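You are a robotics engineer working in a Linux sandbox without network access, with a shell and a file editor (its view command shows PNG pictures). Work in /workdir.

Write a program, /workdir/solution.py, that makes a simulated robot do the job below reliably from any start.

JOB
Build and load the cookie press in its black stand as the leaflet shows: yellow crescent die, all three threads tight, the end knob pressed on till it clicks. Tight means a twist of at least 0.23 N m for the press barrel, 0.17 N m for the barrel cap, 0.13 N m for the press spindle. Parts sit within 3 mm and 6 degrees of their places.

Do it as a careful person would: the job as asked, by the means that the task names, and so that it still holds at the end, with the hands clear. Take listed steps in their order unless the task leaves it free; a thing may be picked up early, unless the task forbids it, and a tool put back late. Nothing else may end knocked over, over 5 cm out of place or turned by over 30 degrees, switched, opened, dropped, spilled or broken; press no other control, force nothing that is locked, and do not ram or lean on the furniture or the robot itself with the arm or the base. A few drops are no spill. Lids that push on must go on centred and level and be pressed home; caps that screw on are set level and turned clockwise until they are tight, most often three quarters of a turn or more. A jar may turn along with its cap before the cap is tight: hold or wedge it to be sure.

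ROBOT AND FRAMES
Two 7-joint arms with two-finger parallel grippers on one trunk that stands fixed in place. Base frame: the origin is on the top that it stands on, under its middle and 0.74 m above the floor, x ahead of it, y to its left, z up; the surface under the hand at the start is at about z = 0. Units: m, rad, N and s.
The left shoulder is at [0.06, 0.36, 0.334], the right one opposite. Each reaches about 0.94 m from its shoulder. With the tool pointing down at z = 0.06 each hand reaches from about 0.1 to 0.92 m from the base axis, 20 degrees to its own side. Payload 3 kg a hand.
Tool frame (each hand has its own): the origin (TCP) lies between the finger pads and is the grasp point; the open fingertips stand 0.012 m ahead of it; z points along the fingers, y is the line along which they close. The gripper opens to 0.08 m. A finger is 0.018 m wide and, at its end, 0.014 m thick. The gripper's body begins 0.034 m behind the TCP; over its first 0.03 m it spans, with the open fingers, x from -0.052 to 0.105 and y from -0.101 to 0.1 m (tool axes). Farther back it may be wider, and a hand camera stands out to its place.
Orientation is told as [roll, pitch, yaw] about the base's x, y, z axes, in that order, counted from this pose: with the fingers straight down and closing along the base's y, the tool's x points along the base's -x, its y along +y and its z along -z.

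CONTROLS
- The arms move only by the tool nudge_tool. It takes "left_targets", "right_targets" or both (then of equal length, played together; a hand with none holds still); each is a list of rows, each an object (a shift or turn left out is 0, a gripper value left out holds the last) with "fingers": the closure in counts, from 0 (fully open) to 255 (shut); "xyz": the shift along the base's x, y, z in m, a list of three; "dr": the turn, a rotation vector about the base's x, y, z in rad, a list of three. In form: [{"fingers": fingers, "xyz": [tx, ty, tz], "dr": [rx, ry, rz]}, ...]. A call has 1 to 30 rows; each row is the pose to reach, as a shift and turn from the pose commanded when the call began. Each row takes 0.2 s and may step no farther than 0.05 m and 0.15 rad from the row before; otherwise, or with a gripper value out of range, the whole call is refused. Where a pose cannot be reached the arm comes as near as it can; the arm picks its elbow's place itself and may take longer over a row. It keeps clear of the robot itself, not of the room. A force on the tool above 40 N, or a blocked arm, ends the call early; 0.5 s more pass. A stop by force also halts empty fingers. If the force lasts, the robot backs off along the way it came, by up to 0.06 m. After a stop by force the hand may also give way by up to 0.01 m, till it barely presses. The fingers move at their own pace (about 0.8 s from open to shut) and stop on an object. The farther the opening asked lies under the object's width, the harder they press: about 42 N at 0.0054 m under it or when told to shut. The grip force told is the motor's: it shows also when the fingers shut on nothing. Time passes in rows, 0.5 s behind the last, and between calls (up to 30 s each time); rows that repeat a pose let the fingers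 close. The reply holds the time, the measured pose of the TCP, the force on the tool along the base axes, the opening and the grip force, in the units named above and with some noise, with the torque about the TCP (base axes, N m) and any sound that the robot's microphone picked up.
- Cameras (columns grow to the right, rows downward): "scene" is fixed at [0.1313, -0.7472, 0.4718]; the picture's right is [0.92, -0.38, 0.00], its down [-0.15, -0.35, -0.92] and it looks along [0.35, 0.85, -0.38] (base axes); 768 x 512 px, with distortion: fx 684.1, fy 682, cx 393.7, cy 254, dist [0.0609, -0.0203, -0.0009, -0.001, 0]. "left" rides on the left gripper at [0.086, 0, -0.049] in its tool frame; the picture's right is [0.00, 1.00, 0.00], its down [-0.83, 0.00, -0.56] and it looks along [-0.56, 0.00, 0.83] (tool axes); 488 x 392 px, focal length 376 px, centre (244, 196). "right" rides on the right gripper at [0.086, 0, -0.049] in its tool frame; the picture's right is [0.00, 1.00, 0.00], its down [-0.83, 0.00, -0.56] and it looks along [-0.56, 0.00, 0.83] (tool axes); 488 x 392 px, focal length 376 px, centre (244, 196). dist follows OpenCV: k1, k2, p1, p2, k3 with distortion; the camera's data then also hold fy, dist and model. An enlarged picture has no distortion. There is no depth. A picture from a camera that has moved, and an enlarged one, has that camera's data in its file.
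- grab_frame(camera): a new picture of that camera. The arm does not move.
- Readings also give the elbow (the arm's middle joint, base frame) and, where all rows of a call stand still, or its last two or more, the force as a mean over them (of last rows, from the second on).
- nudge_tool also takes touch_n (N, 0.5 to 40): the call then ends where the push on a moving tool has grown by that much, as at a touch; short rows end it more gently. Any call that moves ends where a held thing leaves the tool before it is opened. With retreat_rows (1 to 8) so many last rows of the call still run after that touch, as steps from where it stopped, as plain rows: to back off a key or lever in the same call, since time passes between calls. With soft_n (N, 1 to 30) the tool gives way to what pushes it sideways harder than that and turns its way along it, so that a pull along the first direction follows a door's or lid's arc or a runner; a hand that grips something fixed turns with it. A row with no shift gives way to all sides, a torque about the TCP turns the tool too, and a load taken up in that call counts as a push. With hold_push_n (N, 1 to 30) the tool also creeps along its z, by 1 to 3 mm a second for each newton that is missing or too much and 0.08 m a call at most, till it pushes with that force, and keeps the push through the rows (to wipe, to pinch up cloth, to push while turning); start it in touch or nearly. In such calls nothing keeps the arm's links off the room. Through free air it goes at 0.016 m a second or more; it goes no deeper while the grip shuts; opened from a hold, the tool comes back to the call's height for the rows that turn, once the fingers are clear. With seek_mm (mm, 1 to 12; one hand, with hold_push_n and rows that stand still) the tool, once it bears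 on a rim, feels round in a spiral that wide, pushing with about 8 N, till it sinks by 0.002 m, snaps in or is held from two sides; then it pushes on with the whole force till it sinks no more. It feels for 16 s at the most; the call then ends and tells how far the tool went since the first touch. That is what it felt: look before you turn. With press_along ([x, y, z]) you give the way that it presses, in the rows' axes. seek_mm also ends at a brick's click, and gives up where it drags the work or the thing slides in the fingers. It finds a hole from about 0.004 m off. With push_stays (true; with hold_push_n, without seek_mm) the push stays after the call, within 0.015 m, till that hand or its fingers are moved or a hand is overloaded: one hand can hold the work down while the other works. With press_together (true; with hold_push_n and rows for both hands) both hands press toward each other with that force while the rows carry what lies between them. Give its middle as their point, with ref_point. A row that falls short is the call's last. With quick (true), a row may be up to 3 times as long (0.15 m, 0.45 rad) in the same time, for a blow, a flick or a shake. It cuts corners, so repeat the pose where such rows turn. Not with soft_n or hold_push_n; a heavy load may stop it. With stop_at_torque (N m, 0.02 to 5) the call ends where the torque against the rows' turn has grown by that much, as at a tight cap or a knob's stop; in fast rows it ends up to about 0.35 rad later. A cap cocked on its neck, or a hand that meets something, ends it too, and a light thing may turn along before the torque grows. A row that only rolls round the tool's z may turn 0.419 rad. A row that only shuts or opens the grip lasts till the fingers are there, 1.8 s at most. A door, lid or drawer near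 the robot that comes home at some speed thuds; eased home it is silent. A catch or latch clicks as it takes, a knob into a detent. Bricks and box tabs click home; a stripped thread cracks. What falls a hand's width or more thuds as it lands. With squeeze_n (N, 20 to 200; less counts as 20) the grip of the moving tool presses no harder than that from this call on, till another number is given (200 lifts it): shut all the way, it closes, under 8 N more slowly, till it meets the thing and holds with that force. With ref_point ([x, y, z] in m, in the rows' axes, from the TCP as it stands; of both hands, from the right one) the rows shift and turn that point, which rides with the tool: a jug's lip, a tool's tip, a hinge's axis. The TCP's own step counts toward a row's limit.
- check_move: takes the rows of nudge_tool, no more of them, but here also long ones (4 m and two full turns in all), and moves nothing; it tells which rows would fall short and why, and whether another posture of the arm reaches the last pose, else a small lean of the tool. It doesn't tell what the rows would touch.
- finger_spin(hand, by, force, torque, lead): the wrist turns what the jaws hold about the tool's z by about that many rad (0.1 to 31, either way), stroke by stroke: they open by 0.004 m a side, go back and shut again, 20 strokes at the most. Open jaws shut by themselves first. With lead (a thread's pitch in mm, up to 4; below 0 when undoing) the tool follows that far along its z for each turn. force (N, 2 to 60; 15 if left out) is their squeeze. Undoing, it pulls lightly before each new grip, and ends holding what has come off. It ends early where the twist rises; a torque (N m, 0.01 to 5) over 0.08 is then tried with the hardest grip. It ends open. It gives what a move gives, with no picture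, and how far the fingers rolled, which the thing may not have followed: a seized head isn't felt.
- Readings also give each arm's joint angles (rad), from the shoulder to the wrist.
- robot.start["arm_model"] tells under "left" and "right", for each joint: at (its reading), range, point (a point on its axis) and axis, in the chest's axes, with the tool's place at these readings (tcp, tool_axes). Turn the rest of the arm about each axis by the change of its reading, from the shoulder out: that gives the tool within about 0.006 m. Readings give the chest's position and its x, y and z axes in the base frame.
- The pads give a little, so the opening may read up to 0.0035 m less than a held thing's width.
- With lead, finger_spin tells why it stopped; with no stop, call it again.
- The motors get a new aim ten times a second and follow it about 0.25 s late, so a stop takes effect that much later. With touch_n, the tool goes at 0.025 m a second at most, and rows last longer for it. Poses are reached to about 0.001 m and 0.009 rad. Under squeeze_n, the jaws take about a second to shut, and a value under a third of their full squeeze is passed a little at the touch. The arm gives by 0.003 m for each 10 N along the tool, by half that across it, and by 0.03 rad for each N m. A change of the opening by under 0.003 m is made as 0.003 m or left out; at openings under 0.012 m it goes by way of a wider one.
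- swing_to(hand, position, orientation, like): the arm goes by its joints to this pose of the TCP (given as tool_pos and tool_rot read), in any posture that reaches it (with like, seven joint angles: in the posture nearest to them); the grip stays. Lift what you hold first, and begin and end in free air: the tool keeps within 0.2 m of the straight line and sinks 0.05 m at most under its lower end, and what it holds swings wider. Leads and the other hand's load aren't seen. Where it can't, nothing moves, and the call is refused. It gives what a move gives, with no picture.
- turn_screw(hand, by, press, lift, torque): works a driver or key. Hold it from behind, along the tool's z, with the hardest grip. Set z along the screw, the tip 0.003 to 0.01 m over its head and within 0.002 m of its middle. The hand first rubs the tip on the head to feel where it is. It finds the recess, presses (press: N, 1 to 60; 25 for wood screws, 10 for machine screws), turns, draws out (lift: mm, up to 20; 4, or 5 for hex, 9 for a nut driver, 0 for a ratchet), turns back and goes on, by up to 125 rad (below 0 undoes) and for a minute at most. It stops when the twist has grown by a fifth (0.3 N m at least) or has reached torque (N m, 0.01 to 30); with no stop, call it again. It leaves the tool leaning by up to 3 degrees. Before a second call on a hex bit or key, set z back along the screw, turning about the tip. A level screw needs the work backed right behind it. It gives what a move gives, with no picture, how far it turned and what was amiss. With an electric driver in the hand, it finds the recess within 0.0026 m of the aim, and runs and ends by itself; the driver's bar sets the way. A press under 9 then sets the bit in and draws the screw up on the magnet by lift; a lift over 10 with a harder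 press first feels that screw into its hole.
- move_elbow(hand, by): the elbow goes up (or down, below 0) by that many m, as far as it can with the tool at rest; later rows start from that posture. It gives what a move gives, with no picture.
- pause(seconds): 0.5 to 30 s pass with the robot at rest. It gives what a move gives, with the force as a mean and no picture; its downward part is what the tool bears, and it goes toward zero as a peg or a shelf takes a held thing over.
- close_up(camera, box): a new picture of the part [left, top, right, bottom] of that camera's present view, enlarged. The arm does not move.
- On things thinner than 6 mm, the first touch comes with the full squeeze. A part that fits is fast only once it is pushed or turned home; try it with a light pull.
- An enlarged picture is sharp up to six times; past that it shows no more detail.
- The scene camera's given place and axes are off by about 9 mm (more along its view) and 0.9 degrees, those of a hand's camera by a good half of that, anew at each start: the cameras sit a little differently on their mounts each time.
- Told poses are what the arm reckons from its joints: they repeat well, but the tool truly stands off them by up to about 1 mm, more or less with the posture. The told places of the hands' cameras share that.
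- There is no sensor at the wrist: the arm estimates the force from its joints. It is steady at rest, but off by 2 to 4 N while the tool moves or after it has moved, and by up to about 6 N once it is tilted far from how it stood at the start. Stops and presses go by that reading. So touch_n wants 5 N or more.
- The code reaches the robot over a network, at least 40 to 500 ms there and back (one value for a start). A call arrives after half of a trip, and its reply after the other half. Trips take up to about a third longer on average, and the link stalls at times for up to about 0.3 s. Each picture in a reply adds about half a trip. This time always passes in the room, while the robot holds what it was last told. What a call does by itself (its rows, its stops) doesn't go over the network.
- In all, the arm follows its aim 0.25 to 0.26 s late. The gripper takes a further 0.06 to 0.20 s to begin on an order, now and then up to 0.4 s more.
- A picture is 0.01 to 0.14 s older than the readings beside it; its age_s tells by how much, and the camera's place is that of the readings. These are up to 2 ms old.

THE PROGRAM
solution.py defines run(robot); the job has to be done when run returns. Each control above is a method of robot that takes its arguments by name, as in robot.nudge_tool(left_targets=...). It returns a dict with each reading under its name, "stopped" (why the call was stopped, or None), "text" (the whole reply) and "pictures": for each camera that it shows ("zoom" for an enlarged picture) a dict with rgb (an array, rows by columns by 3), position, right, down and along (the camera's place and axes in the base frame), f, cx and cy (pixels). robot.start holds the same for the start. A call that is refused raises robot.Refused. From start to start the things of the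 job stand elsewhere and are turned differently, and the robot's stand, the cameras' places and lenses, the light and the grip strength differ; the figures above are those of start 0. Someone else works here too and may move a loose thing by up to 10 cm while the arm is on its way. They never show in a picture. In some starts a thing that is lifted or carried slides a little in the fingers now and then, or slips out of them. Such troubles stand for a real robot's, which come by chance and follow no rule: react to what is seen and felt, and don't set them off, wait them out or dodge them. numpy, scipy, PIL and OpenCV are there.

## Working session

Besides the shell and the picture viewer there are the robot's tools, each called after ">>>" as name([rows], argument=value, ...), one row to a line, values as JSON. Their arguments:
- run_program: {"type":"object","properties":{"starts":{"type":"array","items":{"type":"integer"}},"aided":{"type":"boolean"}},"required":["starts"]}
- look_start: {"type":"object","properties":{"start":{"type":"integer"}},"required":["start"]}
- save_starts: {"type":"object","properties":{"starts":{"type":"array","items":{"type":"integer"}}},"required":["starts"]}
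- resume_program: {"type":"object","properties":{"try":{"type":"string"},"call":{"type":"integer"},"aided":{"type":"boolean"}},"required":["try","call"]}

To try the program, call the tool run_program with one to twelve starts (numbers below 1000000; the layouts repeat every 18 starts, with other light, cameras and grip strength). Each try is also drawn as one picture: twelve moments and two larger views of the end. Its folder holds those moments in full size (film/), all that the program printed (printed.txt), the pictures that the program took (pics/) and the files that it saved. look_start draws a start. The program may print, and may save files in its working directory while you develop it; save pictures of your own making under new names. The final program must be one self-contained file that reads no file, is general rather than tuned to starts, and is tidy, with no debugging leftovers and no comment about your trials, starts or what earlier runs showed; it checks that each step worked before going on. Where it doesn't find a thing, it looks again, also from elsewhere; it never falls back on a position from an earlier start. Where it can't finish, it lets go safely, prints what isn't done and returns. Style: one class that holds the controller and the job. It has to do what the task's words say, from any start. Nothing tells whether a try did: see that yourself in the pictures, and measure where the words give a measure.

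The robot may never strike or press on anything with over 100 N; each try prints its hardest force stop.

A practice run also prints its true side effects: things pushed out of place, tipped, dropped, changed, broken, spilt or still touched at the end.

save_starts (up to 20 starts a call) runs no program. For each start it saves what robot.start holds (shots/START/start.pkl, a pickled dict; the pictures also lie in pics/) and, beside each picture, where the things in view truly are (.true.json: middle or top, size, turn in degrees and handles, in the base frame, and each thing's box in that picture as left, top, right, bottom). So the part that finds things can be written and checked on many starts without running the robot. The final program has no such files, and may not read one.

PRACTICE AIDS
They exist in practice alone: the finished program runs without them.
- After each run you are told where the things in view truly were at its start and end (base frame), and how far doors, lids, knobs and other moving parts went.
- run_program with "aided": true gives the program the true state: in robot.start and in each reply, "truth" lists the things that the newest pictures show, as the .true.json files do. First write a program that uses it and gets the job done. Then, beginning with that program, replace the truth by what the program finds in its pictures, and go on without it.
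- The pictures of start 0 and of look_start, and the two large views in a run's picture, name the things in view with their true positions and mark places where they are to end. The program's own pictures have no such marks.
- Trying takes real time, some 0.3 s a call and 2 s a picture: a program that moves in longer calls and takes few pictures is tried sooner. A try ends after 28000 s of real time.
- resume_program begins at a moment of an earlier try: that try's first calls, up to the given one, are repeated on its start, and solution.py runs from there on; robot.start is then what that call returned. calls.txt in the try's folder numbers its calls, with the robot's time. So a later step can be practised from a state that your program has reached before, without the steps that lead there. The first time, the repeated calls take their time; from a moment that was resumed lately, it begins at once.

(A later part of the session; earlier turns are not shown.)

```bash
cd /workdir; cat dev/src/50_look* dev/src/60_grasp*
```

```text
    # Looking for things

    def survey(self):
        """Pictures of the whole table from above; each survey takes them from other places."""
        shift = np.array([(0, 0, 0), (.05, .04, -.02), (.02, -.04, .02)][self.surveys % 3])
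        self.surveys += 1
        return [self.picture(hand) for hand, places in SURVEY.items() for *place, lean in places
                if self.reach([view_pose(place + shift, 0, lean, 0)], hands=[hand])]

    def calibrate(self, hand, stand, survey):
        """Looks at the stand from all round to learn how a camera sits. Returns the stand's pose or None."""
        views = [view for view in survey if view['hand'] == hand]
        for away, lean, yaws in ((.42, .3, (0,)), (.26, .55, (0,)), (.28, 0, (0,)), (.27, .45, (1.4, 1)),
                                 (.27, .45, (-1.4, -1)), (.3, .15, (2.6, -2.6)), (.38, 0, (1.2, -1.2))):
            if self.reach([view_pose(stand, away, lean, yaw) for yaw in yaws], hands=[hand]):
                views.append(self.picture(hand, stand, .14))
        return self.fit_mount(hand, views, stand)

    def set_up(self):
        """Finds the stand, calibrates the cameras and maps the table."""
        for hand in SIDE:
            tool = self.tool(hand)
            self.glide(hand, rise(max(.4 - tool[2, 3], 0)) @ tool, step=.04)
        for _ in range(3):
            views = self.survey()
            stand = self.find_stand(views)
            poses = [self.calibrate(hand, stand, views) for hand in SIDE]
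            if all(pose is not None for pose in poses):
                break
        else:
            raise RuntimeError('the stand was not found')
        self.stand = frame((poses[0] + poses[1])[:3, 3] / 2) @ spin((yaw_of(poses[0]) + yaw_of(poses[1])) / 2)
        self.fixtures.append((STAND, self.stand))
        self.leaflets = self.find_leaflets(views)
        for foot in self.leaflets:
            self.fixtures += [(LEAFLET, foot @ pitch(LEAFLET_LEAN)), (LEAFLET_PROP, foot @ frame((.17, 0, 0)))]
            self.wall = max(self.wall, foot[0, 3] + .19)
        self.map_table(views)
        spindle = self.where.get('spindle')
        if spindle is not None and tilt_of(spindle) < .2:
            self.fixtures.append((HOLDER, frame((*spindle[:2, 3], BOARD))))

    def look_at(self, name, count):
        """Enlarged pictures of the place where a part is thought to be, each from another side."""
        target = middle_of(name, self.where[name])
        size = 2 * np.abs(corners_of(PARTS[name]['solid']) - (0, 0, height_of(PARTS[name]) / 2)).max() + .05
        leans, yaws = np.reshape(np.meshgrid((.15, .5, .8), np.arange(12) * np.pi / 6), (2, -1))
        goals = np.array([view_pose(target, .24, lean, yaw) for lean, yaw in zip(leans, yaws)])
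        sights = (placed(goals, LENS[None])[:, 0] - target) / .24
        lines = target + sights[:, None] * np.arange(.035, .2, .005)[:, None]
        cost = 3 * np.abs(leans - .55) + 8 * (self.gap(lines, [name, *self.done]).min(1) < .005)
        views = []
        for _ in range(count):
            choice = self.reach(goals, cost)
            if choice:
                views.append(self.picture(choice[0], target, size))
                cost = cost + 30 * np.maximum(sights @ sights[choice[1]] - .7, 0)
        return views

    def on_press(self, name):
        return np.hypot(*(middle_of(name, self.where[name]) - self.stand[:3, 3])[:2]) < .03

    def likely_poses(self, name):
        """Poses that a part may have in the place where it is thought to be."""
        shape, pose = PARTS[name], self.where[name]
        poses = [pose @ spin(yaw) for yaw in (-.5, -.25, .25)] + other_rests(name, pose)
        heights = np.linspace(shape['seat'], shape['entry'], 4) if self.on_press(name) else (0, BOARD)
        if tilt_of(pose) < .6:
            poses += [frame((*pose[:2, 3], height)) @ spin(yaw_of(pose)) for height in heights]
        return poses

    def study(self, name):
        """Looks closely where a part is thought to be and notes its pose. Tells whether it is there."""
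        views = self.look_at(name, 2 if self.on_press(name) else 3)
        pose = self.best_fit(name, self.likely_poses(name), views) if len(views) > 1 else None
        if pose is None:
            del self.where[name]
            return False
        self.where[name] = pose
        if tilt_of(pose) < .08 and not self.on_press(name):  # it stands on level ground
            self.where[name] = frame(middle_of(name, pose)) @ spin(yaw_of(pose)) @ rise(-height_of(PARTS[name]) / 2)
        return True

    def find(self, name):
        """Makes sure where a part is: where it was last, else anywhere on the table, else on the press."""
        for _ in range(3):
            if name in self.where and self.study(name):
                return True
            self.map_table(self.survey())
            if name in self.where and self.study(name):
                return True
            self.where[name] = self.seats(name)[0]
        return False

    # Taking parts and putting them down

    def seats(self, name):
        """The poses of a part in the finished press, for each way round that it fits."""
        if name == 'ring':
            yaws = np.pi / 6 + np.arange(6) * np.pi / 3
        elif name == 'handle':
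            yaws = yaw_of(self.where['spindle']) - yaw_of(self.stand) + np.arange(6) * np.pi / 3
        else:
            yaws = np.arange(12) * np.pi / 6
        return np.array([self.stand @ spin(yaw) @ rise(PARTS[name]['seat']) for yaw in yaws])

    def seatings(self, name, grip, width):
        """The tool poses that bring a held part to the press, each with the free one to which it is then lowered."""
        shape, hold = PARTS[name], np.linalg.inv(grip)
        if tilt_of(hold @ DOWN) > shape['slant'] + .15:
            return []
        fingertips = placed(hold, finger_corners(width).reshape(-1, 3))[:, 2].min()
        lowest = shape.get('rest', shape['entry'] + .0015 - fingertips)
        seats = self.seats(name) @ rise(-shape['seat'])
        ends = seats @ rise(lowest) @ hold
        free = self.hand_gap(ends, hand_balls(width + PLAY), [name]) > -.0005
        return list(zip((seats @ rise(shape['entry'] + .03) @ hold)[free], ends[free]))

    def put_downs(self, name, grip, width):
        """Tool poses that set a held part down at the origin, and their costs: the more upright it ends, the less."""
        balls, options = hand_balls(width + PLAY), []
        steady = {'spindle': 0, 'barrel': .2, 'dough': .2}.get(name, .55)  # it rights itself from so far
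        for tip in np.arange(-18, 19) * np.pi / 18:
            tool = pitch(np.arctan2(grip[0, 2], -grip[2, 2]) + tip) @ DOWN
            tool = rise(-underside_of(name, tool @ grip)) @ tool
            off = np.abs(tilt_of(tool @ grip) - np.array([0, np.pi / 2, np.pi]))
            cost = np.where(off < (steady, .36, steady), (0, 20, 40) + 8 * off, np.inf).min()
            if np.isfinite(cost) and (placed(tool, balls[:, :3])[:, 2] - balls[:, 3]).min() > -.001:
                options.append((cost + tilt_of(tool @ DOWN), tool))
        return sorted(options, key=lambda option: option[0])

    def distrust(self, tools):
        """A cost for tool poses that are like those that went wrong before."""
        return sum(10 * (np.abs(tools - failed).max((1, 2)) < .3) for failed in self.failed)

    def grasps(self, name):
        """Ways to take a part: a cost, the tool's pose, the part's pose in it, its width, and if it can go straight in."""
        shape, rests = PARTS[name], [self.where[name]]
        if shape.get('reversible') and tilt_of(rests[0]) > 1:
            rests.append(reversed_pose(name, rests[0]))
        options = []
        for pose, (rank, (site, width)), depth, slant in itertools.product(
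                rests, enumerate(shape['grips']), (.007, .0095), np.arange(-16, 17) * np.pi / 18):
            yaws = {0: np.arctan2(pose[2, 1], pose[2, 0]) + np.arange(24) * np.pi / 12,
                    4: (0, np.pi), 6: np.pi / 6 + np.arange(6) * np.pi / 3}[shape['solid'][0][3]]
            tools = np.array([pose @ spin(yaw) for yaw in yaws]) @ rise(site) @ pitch(slant) @ DOWN @ rise(-depth)
            tools, balls = tools[tilt_of(tools @ DOWN) < 1.2], hand_balls(width + PLAY)
            if not len(tools) or (distance(shape['solid'], pose, placed(tools[0], balls[:, :3])) - balls[:, 3]).min() < .003:
                continue
            gaps = np.min([self.gap(placed(tools @ rise(-back), balls[:, :3]), [name]) for back in (0, .012, .03, .06)],
                          axis=0) - balls[:, 3]
            costs = (.4 * (np.maximum(1 - gaps / .008, 0) ** 2).sum(1) + 5000 * np.maximum(-gaps.min(1) - .0005, 0)
                     + 1.5 * rank + 600 * (depth - .007) + 2 * tilt_of(tools @ DOWN) + self.distrust(tools))
            if shape.get('soft'):  # held off its middle, it would swing in the light grip
                costs += 800 * abs(site - height_of(shape) / 2) * np.sin(tilt_of(pose))
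            downs = self.put_downs(name, np.linalg.inv(tools[0]) @ pose, width)
            for cost, tool in zip(costs[gaps.min(1) > -.006], tools[gaps.min(1) > -.006]):
                grip = np.linalg.inv(tool) @ pose
                if abs(slant) <= shape['slant'] + .06:
                    options.append((cost + 5 * abs(slant), tool, grip, width, True))
                if downs:
                    options.append((cost + 14 + downs[0][0], tool, grip, width, False))
        return sorted(options, key=lambda option: option[0])

    def approach(self, name):
        """Takes a hand to the best grasp that it can make, but 6 cm short. Returns the hand and the grasp, or None."""
        options = self.grasps(name)
        for first in range(0, min(len(options), 1200), 150):
            batch, choices = options[first:first + 150], []
            tools = np.array([option[1] for option in batch])
            for hand in SIDE:
                joints, cost = self.postures(hand, tools @ rise(-.06))
                there, strain = self.inverse(hand, tools, joints, ease=0)
                strain[self.arm_gap(hand, there) < 0] = np.inf
                cost = (cost + strain + self.inverse(hand, rise(.06) @ tools, there, ease=0)[1]) / 2
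                choices += zip(cost + [option[0] for option in batch], itertools.repeat(hand), joints, batch)
            for cost, hand, joints, (_, tool, grip, width, direct) in sorted(choices, key=lambda choice: choice[0])[:25]:
                overs = [over for over, _ in self.seatings(name, grip, width)] if direct else []
                if np.isinf(cost) or direct and (not overs or self.postures(hand, overs)[1].min() > 15):
                    continue
                self.park(*set(SIDE) - {hand})
                if abs(self.now[hand + '_opening'] - width - PLAY) > .002:
                    self.open_to(hand, width + PLAY)
                if self.travel(hand, joints):
                    return hand, tool, grip, width, direct
        return None

    def last_look(self, hand, name):
        """Corrects a part's pose from just above it, and makes sure that nobody has moved it."""
        shape, pose = PARTS[name], self.where[name]
        middle = middle_of(name, pose)
        pose, found = self.fit(shape, pose, [self.picture(hand, middle, .14)], (.004, .003, .002, .0012),
                               (.002, .002, .0004, .01, .01, .02), frame(middle))
        if found.mean() < (.22 if shape.get('clear') else .35):
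            raise RuntimeError(f'the {name} is no longer where it was')
        self.where[name] = pose

    def pick(self, name, hand, tool, grip, width):
        """Makes a grasp and lifts the part."""
        self.failed.append(tool)
        for back in (.05, .025):
            self.settle(hand, tool @ rise(-back))
            self.last_look(hand, name)
            tool = self.where[name] @ np.linalg.inv(grip)
        self.glide(hand, tool, step=.005, touch_n=7)
        if np.linalg.norm((self.tool(hand) - tool)[:3, 3]) > .003:
            raise RuntimeError(f'the fingers did not get round the {name}')
        if PARTS[name].get('soft'):
            self.pinch(hand, width)
        else:
            self.open_to(hand, 0, squeeze_n=40 if name == 'knob' else 30)
        tool, pose = self.tool(hand), self.where[name]
        self.held, self.width = (hand, name, centred(name, np.linalg.inv(tool) @ pose)), width
        if not self.holding():
            self.let_go(hand, width)
            raise RuntimeError(f'the fingers missed the {name}')
        del self.where[name]
        self.failed.pop()
        ways = [[rise(far) @ tool for far in (.015, .03, .06)], [tool @ rise(-far) for far in (.015, .03, .06)]]
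        up, back = (self.hand_gap(np.array(way), self.balls(hand)).min() for way in ways)
        self.glide(hand, ways[bool(up < min(back, 0) and tilt_of(pose) > 1)][-1], step=.008)
        if not self.holding() or np.linalg.norm((self.tool(hand) - tool)[:3, 3]) < .03:
            raise RuntimeError(f'the {name} did not come up with the hand')

    def pinch(self, hand, width):
        """Takes soft dough lightly.

        Jaws that come to rest on a thing short of the opening asked squeeze it hard. So they first stop
        just clear of the dough, and are then asked for less than their smallest step of 3 mm.
        """
        for _ in range(6):
            self.open_to(hand, width)
            opening = self.now[hand + '_opening']
            if abs(opening - width) < .0008:
                self.open_to(hand, opening - .0022)
                if self.squeeze(hand) > .9:
                    return
                if self.now[hand + '_opening'] < width - .0015:
                    width -= .001
            self.open_to(hand, width + PLAY)

    def squeeze(self, hand):
        return np.mean([self.call('pause', seconds=.5)[hand + '_grip_force'] for _ in range(3)])

    def holding(self):
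        """Tells whether the part taken is still between the fingers."""
        hand, name, _ = self.held
        if PARTS[name].get('soft'):
            return self.squeeze(hand) > .3
        return -.0045 < self.call('pause', seconds=.5)[hand + '_opening'] - self.width < .003

    def check_grip(self):
        """Looks how the held part sits in the fingers, since it may have slid down or swung."""
        hand, name, grip = self.held
        if not self.holding():
            raise RuntimeError(f'the {name} has slipped out')
        shape, tool = PARTS[name], self.tool(hand)
        view = self.picture(hand, middle_of(name, tool @ grip), height_of(shape) + .07)
        dent = np.diag([1, self.now[hand + '_opening'] / self.width if shape.get('soft') else 1, 1, 1])
        fits = [self.fit(shape, rise(-slide) @ tool @ pitch(tip) @ dent @ grip, [view], (.004, .003, .002, .0012, .0008),
                         (.001, .0003, .001, .003, .04, .003), tool) for slide in (0, .005) for tip in (0, -.1, .1)]
        scores = [found.mean() - .1 * bool(index) for index, (_, found) in enumerate(fits)]
        if max(scores) > .25:
            pose = np.linalg.inv(tool @ dent) @ fits[np.argmax(scores)][0]
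            self.held = hand, name, frame(pose[:3, 3], turn_between(np.eye(4), pose))

    def let_go(self, hand, width):
        """Opens the fingers a little and backs away."""
        self.open_to(hand, width + PLAY)
        self.held = None
        self.glide(hand, self.tool(hand) @ rise(-.05), step=.008)

    def free_spots(self):
        """A few spots to put a part on, handy and with room round them, and their costs."""
        spots = np.array(self.spots)
        around = [(.06 * np.cos(yaw), .06 * np.sin(yaw), .02) for yaw in np.arange(8) * np.pi / 4]
        taken = np.any([self.gap(spots + (0, 0, height)) < height - .003 for height in (.02, .05)], axis=0)
        away = np.hypot(*(spots - self.stand[:3, 3])[:, :2].T)
        cost = (10 * away + 4 * np.abs(spots[:, 0] - .3) + 100 * (taken | (away < .13))
                - 200 * np.minimum(self.gap(spots[:, None] + around).min(1), .02))
        chosen = []
        for index in np.argsort(cost):
            if len(chosen) < 6 and all(np.linalg.norm(spots[index] - spots[other]) > .05 for other in chosen):
                chosen.append(index)
        return spots[chosen], cost[chosen]

    def put_down(self):
        """Sets the held part on a free spot, as nearly upright as the hand can."""
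        hand, name, grip = self.held
        spots, costs = (np.repeat(column, 12, 0) for column in self.free_spots())
        balls = hand_balls(self.width + PLAY)
        for _, tool in self.put_downs(name, grip, self.width)[:5]:
            under = frame(-middle_of(name, tool @ grip) * (1, 1, 0)) @ tool
            goals = np.array([frame(spot) @ spin(turn * np.pi / 6) @ under for turn, spot in enumerate(spots)])
            blocked = np.minimum(self.hand_gap(goals, balls) + .002, self.hand_gap(goals @ rise(-.05), balls) - .01) < 0
            choice = self.reach(rise(.04) @ goals, costs + np.where(blocked, np.inf, self.postures(hand, goals)[1]), [hand])
            if choice:
                break
        else:
            raise RuntimeError(f'there is no room to put the {name} down')
        self.check_grip()
        goal, level, grip = goals[choice[1]], spots[choice[1], 2], self.held[2]
        goal = rise(level - underside_of(name, goal @ grip)) @ goal
        self.settle(hand, rise(.014) @ goal)
        self.glide(hand, rise(-.001 if PARTS[name].get('soft') else -.006) @ goal, step=.002, touch_n=5)
        pose = self.tool(hand) @ grip
        self.where[name] = rise(level - underside_of(name, pose)) @ pose
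        self.let_go(hand, self.width)

    def shove(self, name):
        """Pushes a part that the fingers cannot get round to where it has more room."""
        pose = self.where[name]
        middle, body = middle_of(name, pose), placed(pose, corners_of(PARTS[name]['solid'], .003))
        starts, ends, costs = [], [], []
        for yaw, turn, dip in itertools.product(np.arange(16) * np.pi / 8, np.arange(4) * np.pi / 2, (.005, .009)):
            ahead, aside, height = ((body - middle * (1, 1, 0)) @ spin(yaw)[:3, :3]).T
            lane = np.abs(aside) < .01
            start, end = (frame((*middle[:2], 0), (0, 0, yaw)) @ frame((along, 0, height[lane].max() + .012 - dip))
                          @ spin(turn) @ DOWN for along in ahead[lane].min() + np.array([-.022, .018]))
            if self.hand_gap(np.array([start, (start + end) / 2, end]), hand_balls(0), [name]).min() > .001:
                moved = body[body[:, 2] > body[:, 2].min() + .002] + spin(yaw)[:3, 0] * .03
                starts.append(start)
                ends.append(end)
                costs.append(-1000 * np.minimum(self.gap(moved, [name]) - moved[:, 2], 0).mean() - 300 * dip)
        choice = starts and self.reach(rise(.05) @ starts, np.array(costs) + self.distrust(np.array(starts)))
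        if not choice:
            raise RuntimeError(f'the {name} cannot be reached')
        hand, index = choice
        self.open_to(hand, 0)
        self.failed.append(starts[index])
        if not self.glide(hand, starts[index], step=.005, touch_n=7):
            self.glide(hand, ends[index], step=.003, touch_n=7)
            self.where[name] = frame((ends[index] - starts[index])[:3, 3] * .7) @ pose
        self.glide(hand, rise(.05) @ self.tool(hand), step=.008)
```

```bash
cd /workdir; cat dev/src/70_job*; cat dev/off.py dev/ed.py dev/exp/trace.py dev/exp/cases.py dev/exp/log.py dev/build.sh
```

```text
    # The job

    def insert(self):
        """Lowers the held part into the press by touch. Tells whether the hand could get there."""
        hand, name, grip = self.held
        shape = PARTS[name]
        overs = [over for over, _ in self.seatings(name, grip, self.width)]
        choice = overs and self.reach(overs, hands=[hand])
        if not choice:
            return False
        self.settle(hand, rise(-.018) @ overs[choice[1]])
        self.check_grip()
        ends = [end for _, end in self.seatings(name, self.held[2], self.width)]
        if not ends:
            return False
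        end = min(ends, key=lambda end: np.linalg.norm(turn_between(self.tool(hand), end)))
        height = (end @ self.held[2])[2, 3]
        self.settle(hand, rise(shape['entry'] + .006 - height) @ end)
        self.glide(hand, rise(-.004 * ('rest' in shape)) @ end, step=.002, touch_n=6)
        short = self.tool(hand)[2, 3] - end[2, 3]
        if short > .002:
            self.press(hand, 10, seek_mm=4)
            short = self.tool(hand)[2, 3] - end[2, 3]
        if not self.holding() or short > .003:
            raise RuntimeError(f'the {name} did not go in')
        self.where[name] = min(self.seats(name), key=lambda seat: np.linalg.norm(
            turn_between(seat, self.tool(hand) @ self.held[2])))
        if name == 'knob':
            self.fastened = 'snap' in self.press(hand, 28)['text']
        elif 'twist' in shape and tilt_of(self.tool(hand) @ DOWN) < .05:
            self.screw(hand, name)
        self.let_go(hand, self.width)
        return True

    def press(self, hand, force, **options):
        """Pushes straight down."""
        return self.call('nudge_tool', **{hand + '_targets': [{}] * 10}, hold_push_n=force,
                         press_along=[0, 0, -1], **options)

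    def screw(self, hand, name):
        """Turns the part between the fingers until it is tight."""
        self.held = None
        for _ in range(4):
            text = self.call('finger_spin', hand=hand, by=31, force=25, torque=PARTS[name]['twist'], lead=2)['text']
            self.fastened = 'rose to the torque' in text
            if self.fastened or 'hold nothing' in text:
                return

    def fasten(self, name):
        """Comes down on a part that sits loose in the press, and screws or presses it home."""
        shape, (site, width) = PARTS[name], PARTS[name]['grips'][0]
        height = self.where[name][2, 3] + (height_of(shape) + .012 if name == 'knob' else site + .007)
        goals = np.array([self.stand @ spin(yaw) @ rise(height) @ DOWN for yaw in np.arange(12) * np.pi / 6])
        choice = self.reach(rise(.06) @ goals)
        if not choice:
            raise RuntimeError('the press cannot be reached')
        hand, goal = choice[0], goals[choice[1]]
        if name == 'knob':
            self.open_to(hand, 0)
            self.settle(hand, rise(.006) @ goal)
            self.glide(hand, rise(-.004) @ goal, step=.002, touch_n=6)
            self.press(hand, 30)
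            self.fastened = True
        else:
            self.open_to(hand, width + 2 * PLAY)
            self.settle(hand, rise(.04) @ goal)
            if not self.glide(hand, goal, step=.004, touch_n=7):
                self.screw(hand, name)
        self.let_go(hand, width)

    def recover(self):
        """After a mishap: puts down what is still held."""
        if self.holding():
            self.glide(self.held[0], rise(.05) @ self.tool(self.held[0]), step=.008)
            self.put_down()
        self.held = None

    def clear_away(self):
        """Lowers and lets go of whatever is still held, and takes both arms aside."""
        if self.held and self.holding():
            hand = self.held[0]
            self.glide(hand, rise(.01 - self.tool(hand)[2, 3]) @ self.tool(hand), touch_n=6)
            self.let_go(hand, self.width)
        self.held = None
        for hand in SIDE:
            self.travel(hand, PARKED)

    def advance(self, name):
        """Takes the next step with a part whose pose is known. Tells whether it is home instead."""
        shape, pose = PARTS[name], self.where[name]
        needs_fastening = 'twist' in shape or name == 'knob'
        aside = np.hypot(*(middle_of(name, pose) - self.stand[:3, 3])[:2])
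        above = pose[2, 3] - shape['seat']
        if aside < shape.get('play', .003) and abs(above) < .003 and tilt_of(pose) < .12 and self.fastened >= needs_fastening:
            return True
        if needs_fastening and aside < .008 and tilt_of(pose) < .15 and -.003 < above < shape['rest'] - shape['seat'] + .003:
            self.fasten(name)
            return False
        self.fastened = False
        grasp = len(self.failed) % 4 < 3 and self.approach(name)
        if grasp:
            *grasp, direct = grasp
            self.pick(name, *grasp)
            if not (direct and self.insert()):
                self.put_down()
        else:
            self.shove(name)
        return False

    def mount_part(self, name):
        """Looks at a part and takes the next step with it, over and over, until it is home."""
        self.fastened, self.failed = False, []
        for _ in range(12):
            try:
                if self.held:
                    self.recover()
                if not self.find(name):
                    raise LookupError(f'the {name} was not found')
                if self.advance(name):
                    return self.done.append(name)
            except (RuntimeError, self.robot.Refused) as trouble:
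                print(f'Trying again: {trouble}')
        raise LookupError(f'the {name} could not be fitted')

    def run(self):
        try:
            self.set_up()
            for name in PARTS:
                self.mount_part(name)
        except (RuntimeError, LookupError, self.robot.Refused) as trouble:
            print(f'Not done: {", ".join(name for name in PARTS if name not in self.done)} ({trouble})')
        self.clear_away()


def run(robot):
    CookiePress(robot).run()
"""offline access to recorded runs"""
import sys,glob,pickle,json,os,numpy as np,cv2
from PIL import Image
sys.path.insert(0,'/workdir/dev')
from truth import truth
def code(*extra):
    src=''.join(open(f).read() for f in sorted(glob.glob('/workdir/dev/src/*.py'))+list(extra))
    open('/tmp/sol_%d.py'%os.getpid(),'w').write(src)
    ns={'__name__':'sol'}; exec(compile(src,'/tmp/sol_%d.py'%os.getpid(),'exec'),ns); return ns
globals().update({k:v for k,v in code().items() if not k.startswith('__')})
def replies(d):
    f=open(d+'/replies.pkl','rb'); out=[]
    while True:
        try: out.append(pickle.load(f))
        except EOFError: break
    return out
class Refused(Exception): pass
class Fake:
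    Refused=Refused
def load(d):
    """-> controller, views (each with 'call', 'truth', 'zoom')"""
    R=replies(d); r=Fake(); r.start=R[0][2]; s=CookiePress(r); views=[]
    files=iter(sorted(f for f in glob.glob(d+'/pics/*.png') if '/000_' not in f))
    for i,(n,k,rep) in enumerate(R[1:]):
        if isinstance(rep,str): continue
        if n in('grab_frame','close_up'):
            f=next(files); c=k['camera']; key=c if n=='grab_frame' else 'zoom'
            if c=='scene': continue
            shot=dict(rep['pictures'][key],rgb=np.array(Image.open(f).convert('RGB')))
            r.grab_frame=lambda camera:{'pictures':{c:shot}}
            v=s.picture(c); v.update(call=i+1,file=f,zoom=n=='close_up',truth={t['name']:t for t in rep.get('truth',[])},now=s.now); views.append(v)
        elif 'left_tool_pos' in rep: s.now=rep
    return s,views
def save(ims,cols,scale=1,out='/workdir/m.png'):
    ims=[np.repeat(i[...,None],3,2) if i.ndim==2 else i for i in ims]
    ims=[cv2.resize(np.uint8(np.clip(i,0,255)),None,fx=scale,fy=scale,interpolation=cv2.INTER_AREA if scale<1 else cv2.INTER_LINEAR) for i in ims]
    h=max(i.shape[0] for i in ims); w=max(i.shape[1] for i in ims)
    W=np.zeros((h*((len(ims)+cols-1)//cols),w*cols,3),np.uint8)
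    for k,i in enumerate(ims): W[h*(k//cols):h*(k//cols)+i.shape[0],w*(k%cols):w*(k%cols)+i.shape[1]]=i
    Image.fromarray(W).save(out)
np.set_printoptions(precision=4,suppress=True,linewidth=160)
class Replay:
    """plays a recorded run back to the same program"""
    Refused=Refused
    def __init__(s,d,stop=None):
        s.R=replies(d); s.start=s.R[0][2]; s.i=0; s.stop=stop
        s.files=iter(sorted(f for f in glob.glob(os.path.abspath(d)+'/pics/*.png') if '/000_' not in f))
    def __getattr__(s,n):
        def f(**k):
            s.i+=1
            if s.i>=len(s.R) or (s.stop and s.i>s.stop): raise SystemExit('end of record')
            m,kk,rep=s.R[s.i]
            if m!=n: raise SystemExit(f'diverged at {s.i}: {n} for {m}')
            if isinstance(rep,str): raise Refused(rep)
            for p in rep.get('pictures',{}).values(): p['rgb']=np.array(Image.open(next(s.files)).convert('RGB'))
            return rep
        return f
def program(d):
    """namespace of a run's own solution.py, and a replaying robot"""
    d=os.path.abspath(d); os.chdir('/tmp'); ns={'__name__':'sol'}; exec(compile(open(d+'/solution.py').read(),d+'/solution.py','exec'),ns); return ns,Replay(d)
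def calibrated(d):
    s,V=load(d); S=V[:12]; st=s.find_stand(S); named={int(l.split('VIEW ')[1].split(' (')[0].split()[-1])-1:' '.join(l.split('VIEW ')[1].split(' (')[0].split()[:-1]) for l in open(d+'/log.txt') if l.startswith('VIEW')}
    for v in V: v['name']=named.get(v['call'])
    for h in SIDE:
        s.stand=s.fit_mount(h,[v for v in V if v['hand']==h and not v['name']],st)
    s.S=S; s.V=V; s.truth=truth(int(d.split('start')[1])%18)
    for v in V:
        for n,t in v['truth'].items(): s.truth.setdefault(n,t)
    return s
NAMES={'nose ring':'ring','crescent die':'die','press barrel':'barrel','dough log':'dough','press piston':'piston','barrel cap':'cap','press spindle':'spindle','cross handle':'handle','end knob':'knob'}
FULL={v:k for k,v in NAMES.items()}
def overlay(s,v,shape,pose,crop=None,col=(0,255,255),size=380):
    p,_=visible_edges(shape,(s.camera(v)[:3,3]-pose[:3,3])@pose[:3,:3],.002); uv=s.project(v,placed(pose,p))
    c=(uv.min(0)+uv.max(0))/2; w=max((uv.max(0)-uv.min(0)).max()*1.25,20); k=size/w
    M=np.float32([[k,0,size/2-k*c[0]],[0,k,size/2-k*c[1]]]); im=cv2.warpAffine(v['rgb'],M,(size,size),flags=cv2.INTER_CUBIC)
    im=np.uint8(255*(im/255)**.75)
    for u in uv@M[:,:2].T+M[:,2]: cv2.circle(im,(int(u[0]*8),int(u[1]*8)),9,col,-1,cv2.LINE_AA,3)
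    return im
def brute(s,n,V,t):
    """pose from truth centre/tilt by trying azimuths"""
    sh=PARTS[n]; best=[]
    for az in (np.arange(0,6.28,.4) if 2<t['tilt']<178 else [0]):
        for y in ([np.radians(t['yaw'])]):
            T=frame(t['centre'],np.radians(t['tilt'])*np.array([np.cos(az),np.sin(az),0]))@spin(y)@rise(-height_of(sh)/2)
            best.append(s.fit(sh,T,V,(.004,.003,.002,.0012,.0008,.0006)))
    return max(best,key=lambda b:b[1])
def tilt(T): return np.degrees(np.arccos(np.clip(T[2,2],-1,1)))
def mid(n,T): return (T@rise(height_of(PARTS[n])/2))[:3,3]

def cached(n):
    """calibrated controller of a recorded survey, with leaflets"""
    f='/tmp/cal_%s.pkl'%n
    if not os.path.exists(f):
        s=calibrated(sorted(glob.glob('/workdir/runs/01[67]_start%s'%n))[-1]); s.leaflets=s.find_leaflets(s.S)
        pickle.dump({k:v for k,v in s.__dict__.items() if k in('mount','stand','leaflets','S','V','truth','now')}|{'start':s.robot.start},open(f,'wb'))
    d=pickle.load(open(f,'rb')); r=Fake(); r.start=d.pop('start'); s=CookiePress(r); s.__dict__.update(d); return s
ALL=[0,1,3,5,7,10,11,15,16]
def cases(run,kind=None,name=None):
    d='/workdir/runs/'+run; files=sorted(f for f in glob.glob(d+'/pics/*.png') if '/000_' not in f); f=open(d+'/cases.pkl','rb')
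    start=pickle.load(open(d+'/replies.pkl','rb'))[2]
    while True:
        try: c=pickle.load(f)
        except EOFError: return
        if kind and c['kind']!=kind or name and c['name']!=name: continue
        r=Fake(); r.start=start; s=CookiePress(r); s.__dict__.update(c['state']); V=[]
        for v in c['views']:
            T=v['told']; shot=dict(position=T[:3,3],right=T[:3,0],down=T[:3,1],along=T[:3,2],f=v['lens'][0,0],cx=v['lens'][0,2]+.5,cy=v['lens'][1,2]+.5,rgb=np.array(Image.open(files[v['index']]).convert('RGB')))
            h=v['hand']; r.grab_frame=lambda camera:{'pictures':{h:shot}}
            s.now={h+'_tool_pos':v['tool'][:3,3],h+'_tool_rot':Rotation.from_matrix((v['tool']@DOWN)[:3,:3]).as_euler('xyz'),h+'_opening':v['opening']}
            V.append(s.picture(h))
        c.update(views=V,s=s,run=run); yield c
def sub(f,a,b,n=1):
    p='/workdir/dev/src/'+f if '/' not in f else f; s=open(p).read(); assert s.count(a)>=1,(f,a); assert n==0 or s.count(a)==n,(f,a,s.count(a)); open(p,'w').write(s.replace(a,b))
def method(f,name,text):
    """replaces (or with text='' removes) a method"""
    import re
    p='/workdir/dev/src/'+f; s=open(p).read(); m=re.search(r'^    def %s\(.*?(?=^    def |^    # |^def |\Z)'%name,s,re.S|re.M); assert m,name
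    tail='' if m.end()==len(s) else '\n\n' if s[m.end():].startswith('def ') else '\n'
    open(p,'w').write(s[:m.start()]+(text.strip('\n')+'\n'+tail if text else '')+s[m.end():])

import traceback
_N={'ring':'nose ring','die':'crescent die','barrel':'press barrel','dough':'dough log','piston':'press piston','cap':'barrel cap','spindle':'press spindle','handle':'cross handle','knob':'end knob'}
def _p(T): return '[%.4f %.4f %.4f t%.1f y%.1f]'%(*T[:3,3],np.degrees(min(tilt_of(T),tilt_of(T@DOWN))),np.degrees(yaw_of(T)))
def _tr(s,n):
    t=s.robot.TR.get(_N[n]); return 'true %s t%s y%s'%(t['centre'],t.get('tilt'),t.get('yaw')) if t else ''
def _w(s,n): return '%s mid %s t%.1f y%.1f %s'%(n,middle_of(n,s.where[n]).round(4),np.degrees(tilt_of(s.where[n])),np.degrees(yaw_of(s.where[n])),_tr(s,n)) if n in s.where else n+' unknown '+_tr(s,n)
def _g(g): return '[%.1f %.1f %.1f | %.1f %.1f %.1f]'%(*(g[:3,3]*1e3),*np.degrees(g[:2,2]),np.degrees(yaw_of(g@DOWN)))
def _hook(name,after):
    f=getattr(CookiePress,name)
    def g(s,*a,**k):
        t=time.process_time(); r=f(s,*a,**k); m=after(s,r,*a,**k)
        if m: log('%4d %4.0f'%(len(s.robot.R)-1,s.now['clock']),name,m,'(%.0fs)'%(time.process_time()-t) if time.process_time()-t>3 else '')
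        return r
    setattr(CookiePress,name,g)
_hook('calibrate',lambda s,r,h,*a:h+' '+(_p(r) if r is not None else 'None'))
_hook('map_table',lambda s,r,v:'%d views; missing %s; leaflets %s'%(len(v),[n for n in PARTS if n not in s.where],[_p(f) for f in s.leaflets]))
_hook('study',lambda s,r,n:_w(s,n)+' share %.2f'%s._sh)
_hook('approach',lambda s,r,n:'%s tool %s grip %s direct %s'%(r[0],_p(r[1]),_g(r[2]),r[4]) if r else 'none')
_hook('shove',lambda s,r,n:'done')
_hook('pick',lambda s,r,*a:'open %.4f force %.1f grip %s'%(s.now[s.held[0]+'_opening'],s.now[s.held[0]+'_grip_force'],_g(s.held[2])))
_hook('check_grip',lambda s,r:_g(s.held[2])+' mid %s '%middle_of(s.held[1],s.tool(s.held[0])@s.held[2]).round(4)+_tr(s,s.held[1])+' share %.2f'%s._sh)
_hook('glide',lambda s,r,h,goal,step=0,**k:'%s goal %s at %s %s F%s'%(h,_p(goal),_p(s.tool(h)),('touch' if 'as was asked' in r else r[20:90]) if r else '',s.now[h+'_wrist_force']) if r or k.get('touch_n',7)!=7 else '')
_hook('press',lambda s,r,h,f,**k:'%s at %s %s'%(k,_p(s.tool(h)),_txt(r)))
_hook('put_down',lambda s,r:'done')
_hook('travel',lambda s,r,h,q:'' if r else 'no way '+h)
_hook('call',lambda s,r,c,**k:_p(s.tool(k['hand']))+' '+_txt(r) if c=='finger_spin' else _txt(r) if 'heard' in r['text'] else '')
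def _txt(r): return ' / '.join(l for l in r['text'].split('\n') if not any(l.strip().startswith(w) for w in ('left','right','clock','chest')))[:420]
_fit=CookiePress.fit
def _fit2(s,shape,pose,views,reaches,*a):
    r=_fit(s,shape,pose,views,reaches,*a); s._all=getattr(s,'_all',[])+[r[1].mean()]
    if a and len(reaches)==4 and (np.abs((r[0]-pose)[:3,3]).max()>.0012 or r[1].mean()<.45): log('          last look: shift',((r[0]-pose)[:3,3]*1e3).round(1),'share %.2f'%r[1].mean())
    return r
CookiePress.fit=_fit2
def _sh(s): v=max(getattr(s,'_all',[]) or [0]); s._all=[]; return v
CookiePress._sh=property(_sh)
_pic=CookiePress.picture
def _pic2(s,*a): s._all=[]; return _pic(s,*a)
CookiePress.picture=_pic2
_print=print
def print(*a): log('   !!!',*a); _print(*a)
def run(robot):
    try: CookiePress(Rec(robot)).run()
    except Exception: log(traceback.format_exc()); raise

import copy
_cases=open('cases.pkl','wb'); _count=[0]
_pic3=CookiePress.picture
def _pic4(s,*a):
    v=_pic3(s,*a); v['index']=_count[0]; _count[0]+=1; s._last=v; return v
CookiePress.picture=_pic4
def _case(s,kind,name,views,**k):
    pickle.dump(dict(k,kind=kind,name=name,call=len(s.robot.R)-1,truth=s.robot.TR.get(_N[name]),views=[{a:v[a] for a in('hand','told','lens','tool','opening','index')} for v in views],
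        state={a:getattr(s,a) for a in('mount','stand','where','done','held','width','fixtures')}),_cases); _cases.flush()
_bf=CookiePress.best_fit
def _bf2(s,name,poses,views,*a):
    _case(s,'study',name,views); return _bf(s,name,poses,views,*a)
CookiePress.best_fit=_bf2
_fit3=CookiePress.fit
def _fit4(s,shape,pose,views,reaches,*a):
    import sys
    who=sys._getframe(1).f_code.co_name
    if who in('pick','last_look') and getattr(s,'_seen',None) is not views[0]:
        s._seen=views[0]; _case(s,'last',[n for n in PARTS if PARTS[n] is shape][0],views)
    return _fit3(s,shape,pose,views,reaches,*a)
CookiePress.fit=_fit4
_cg=CookiePress.check_grip
def _cg2(s,*a):
    h=s.held; r=_cg(s,*a); _case(s,'grip',h[1],[s._last],before=h); return r
CookiePress.check_grip=_cg2

import pickle, time
_log=open('log.txt','w')
def log(*a): _log.write(' '.join(str(np.round(x,4)) if isinstance(x,(np.ndarray,float)) else str(x) for x in a)+'\n'); _log.flush()
class Rec:
    """records all replies without pixels"""
    def __init__(s, robot):
        s._r=robot; s.start=robot.start; s.Refused=robot.Refused; s._f=open('replies.pkl','wb'); s.R=[]; s.TR={}; s._put('start',{},robot.start); s.n=0
    def _put(s,n,k,r):
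        if isinstance(r,dict):
            s.TR.update({t['name']:t for t in r.get('truth',[])})
            r=dict(r); r['pictures']={c:{a:b for a,b in p.items() if a!='rgb'} for c,p in r.get('pictures',{}).items()}
        s.R.append(n); pickle.dump((n,k,r),s._f); s._f.flush()
    def __getattr__(s,n):
        def f(**k):
            try: r=getattr(s._r,n)(**k)
            except s.Refused as e:
                s._put(n,k,str(e)); log('REFUSED',n,str(e)[:200]); raise
            s.n+=1; s.last=r; s._put(n,k,r); return r
        return f
cd /workdir; cat dev/src/*.py $@ > solution.py; python3 -c "import ast;ast.parse(open('solution.py').read())"
```

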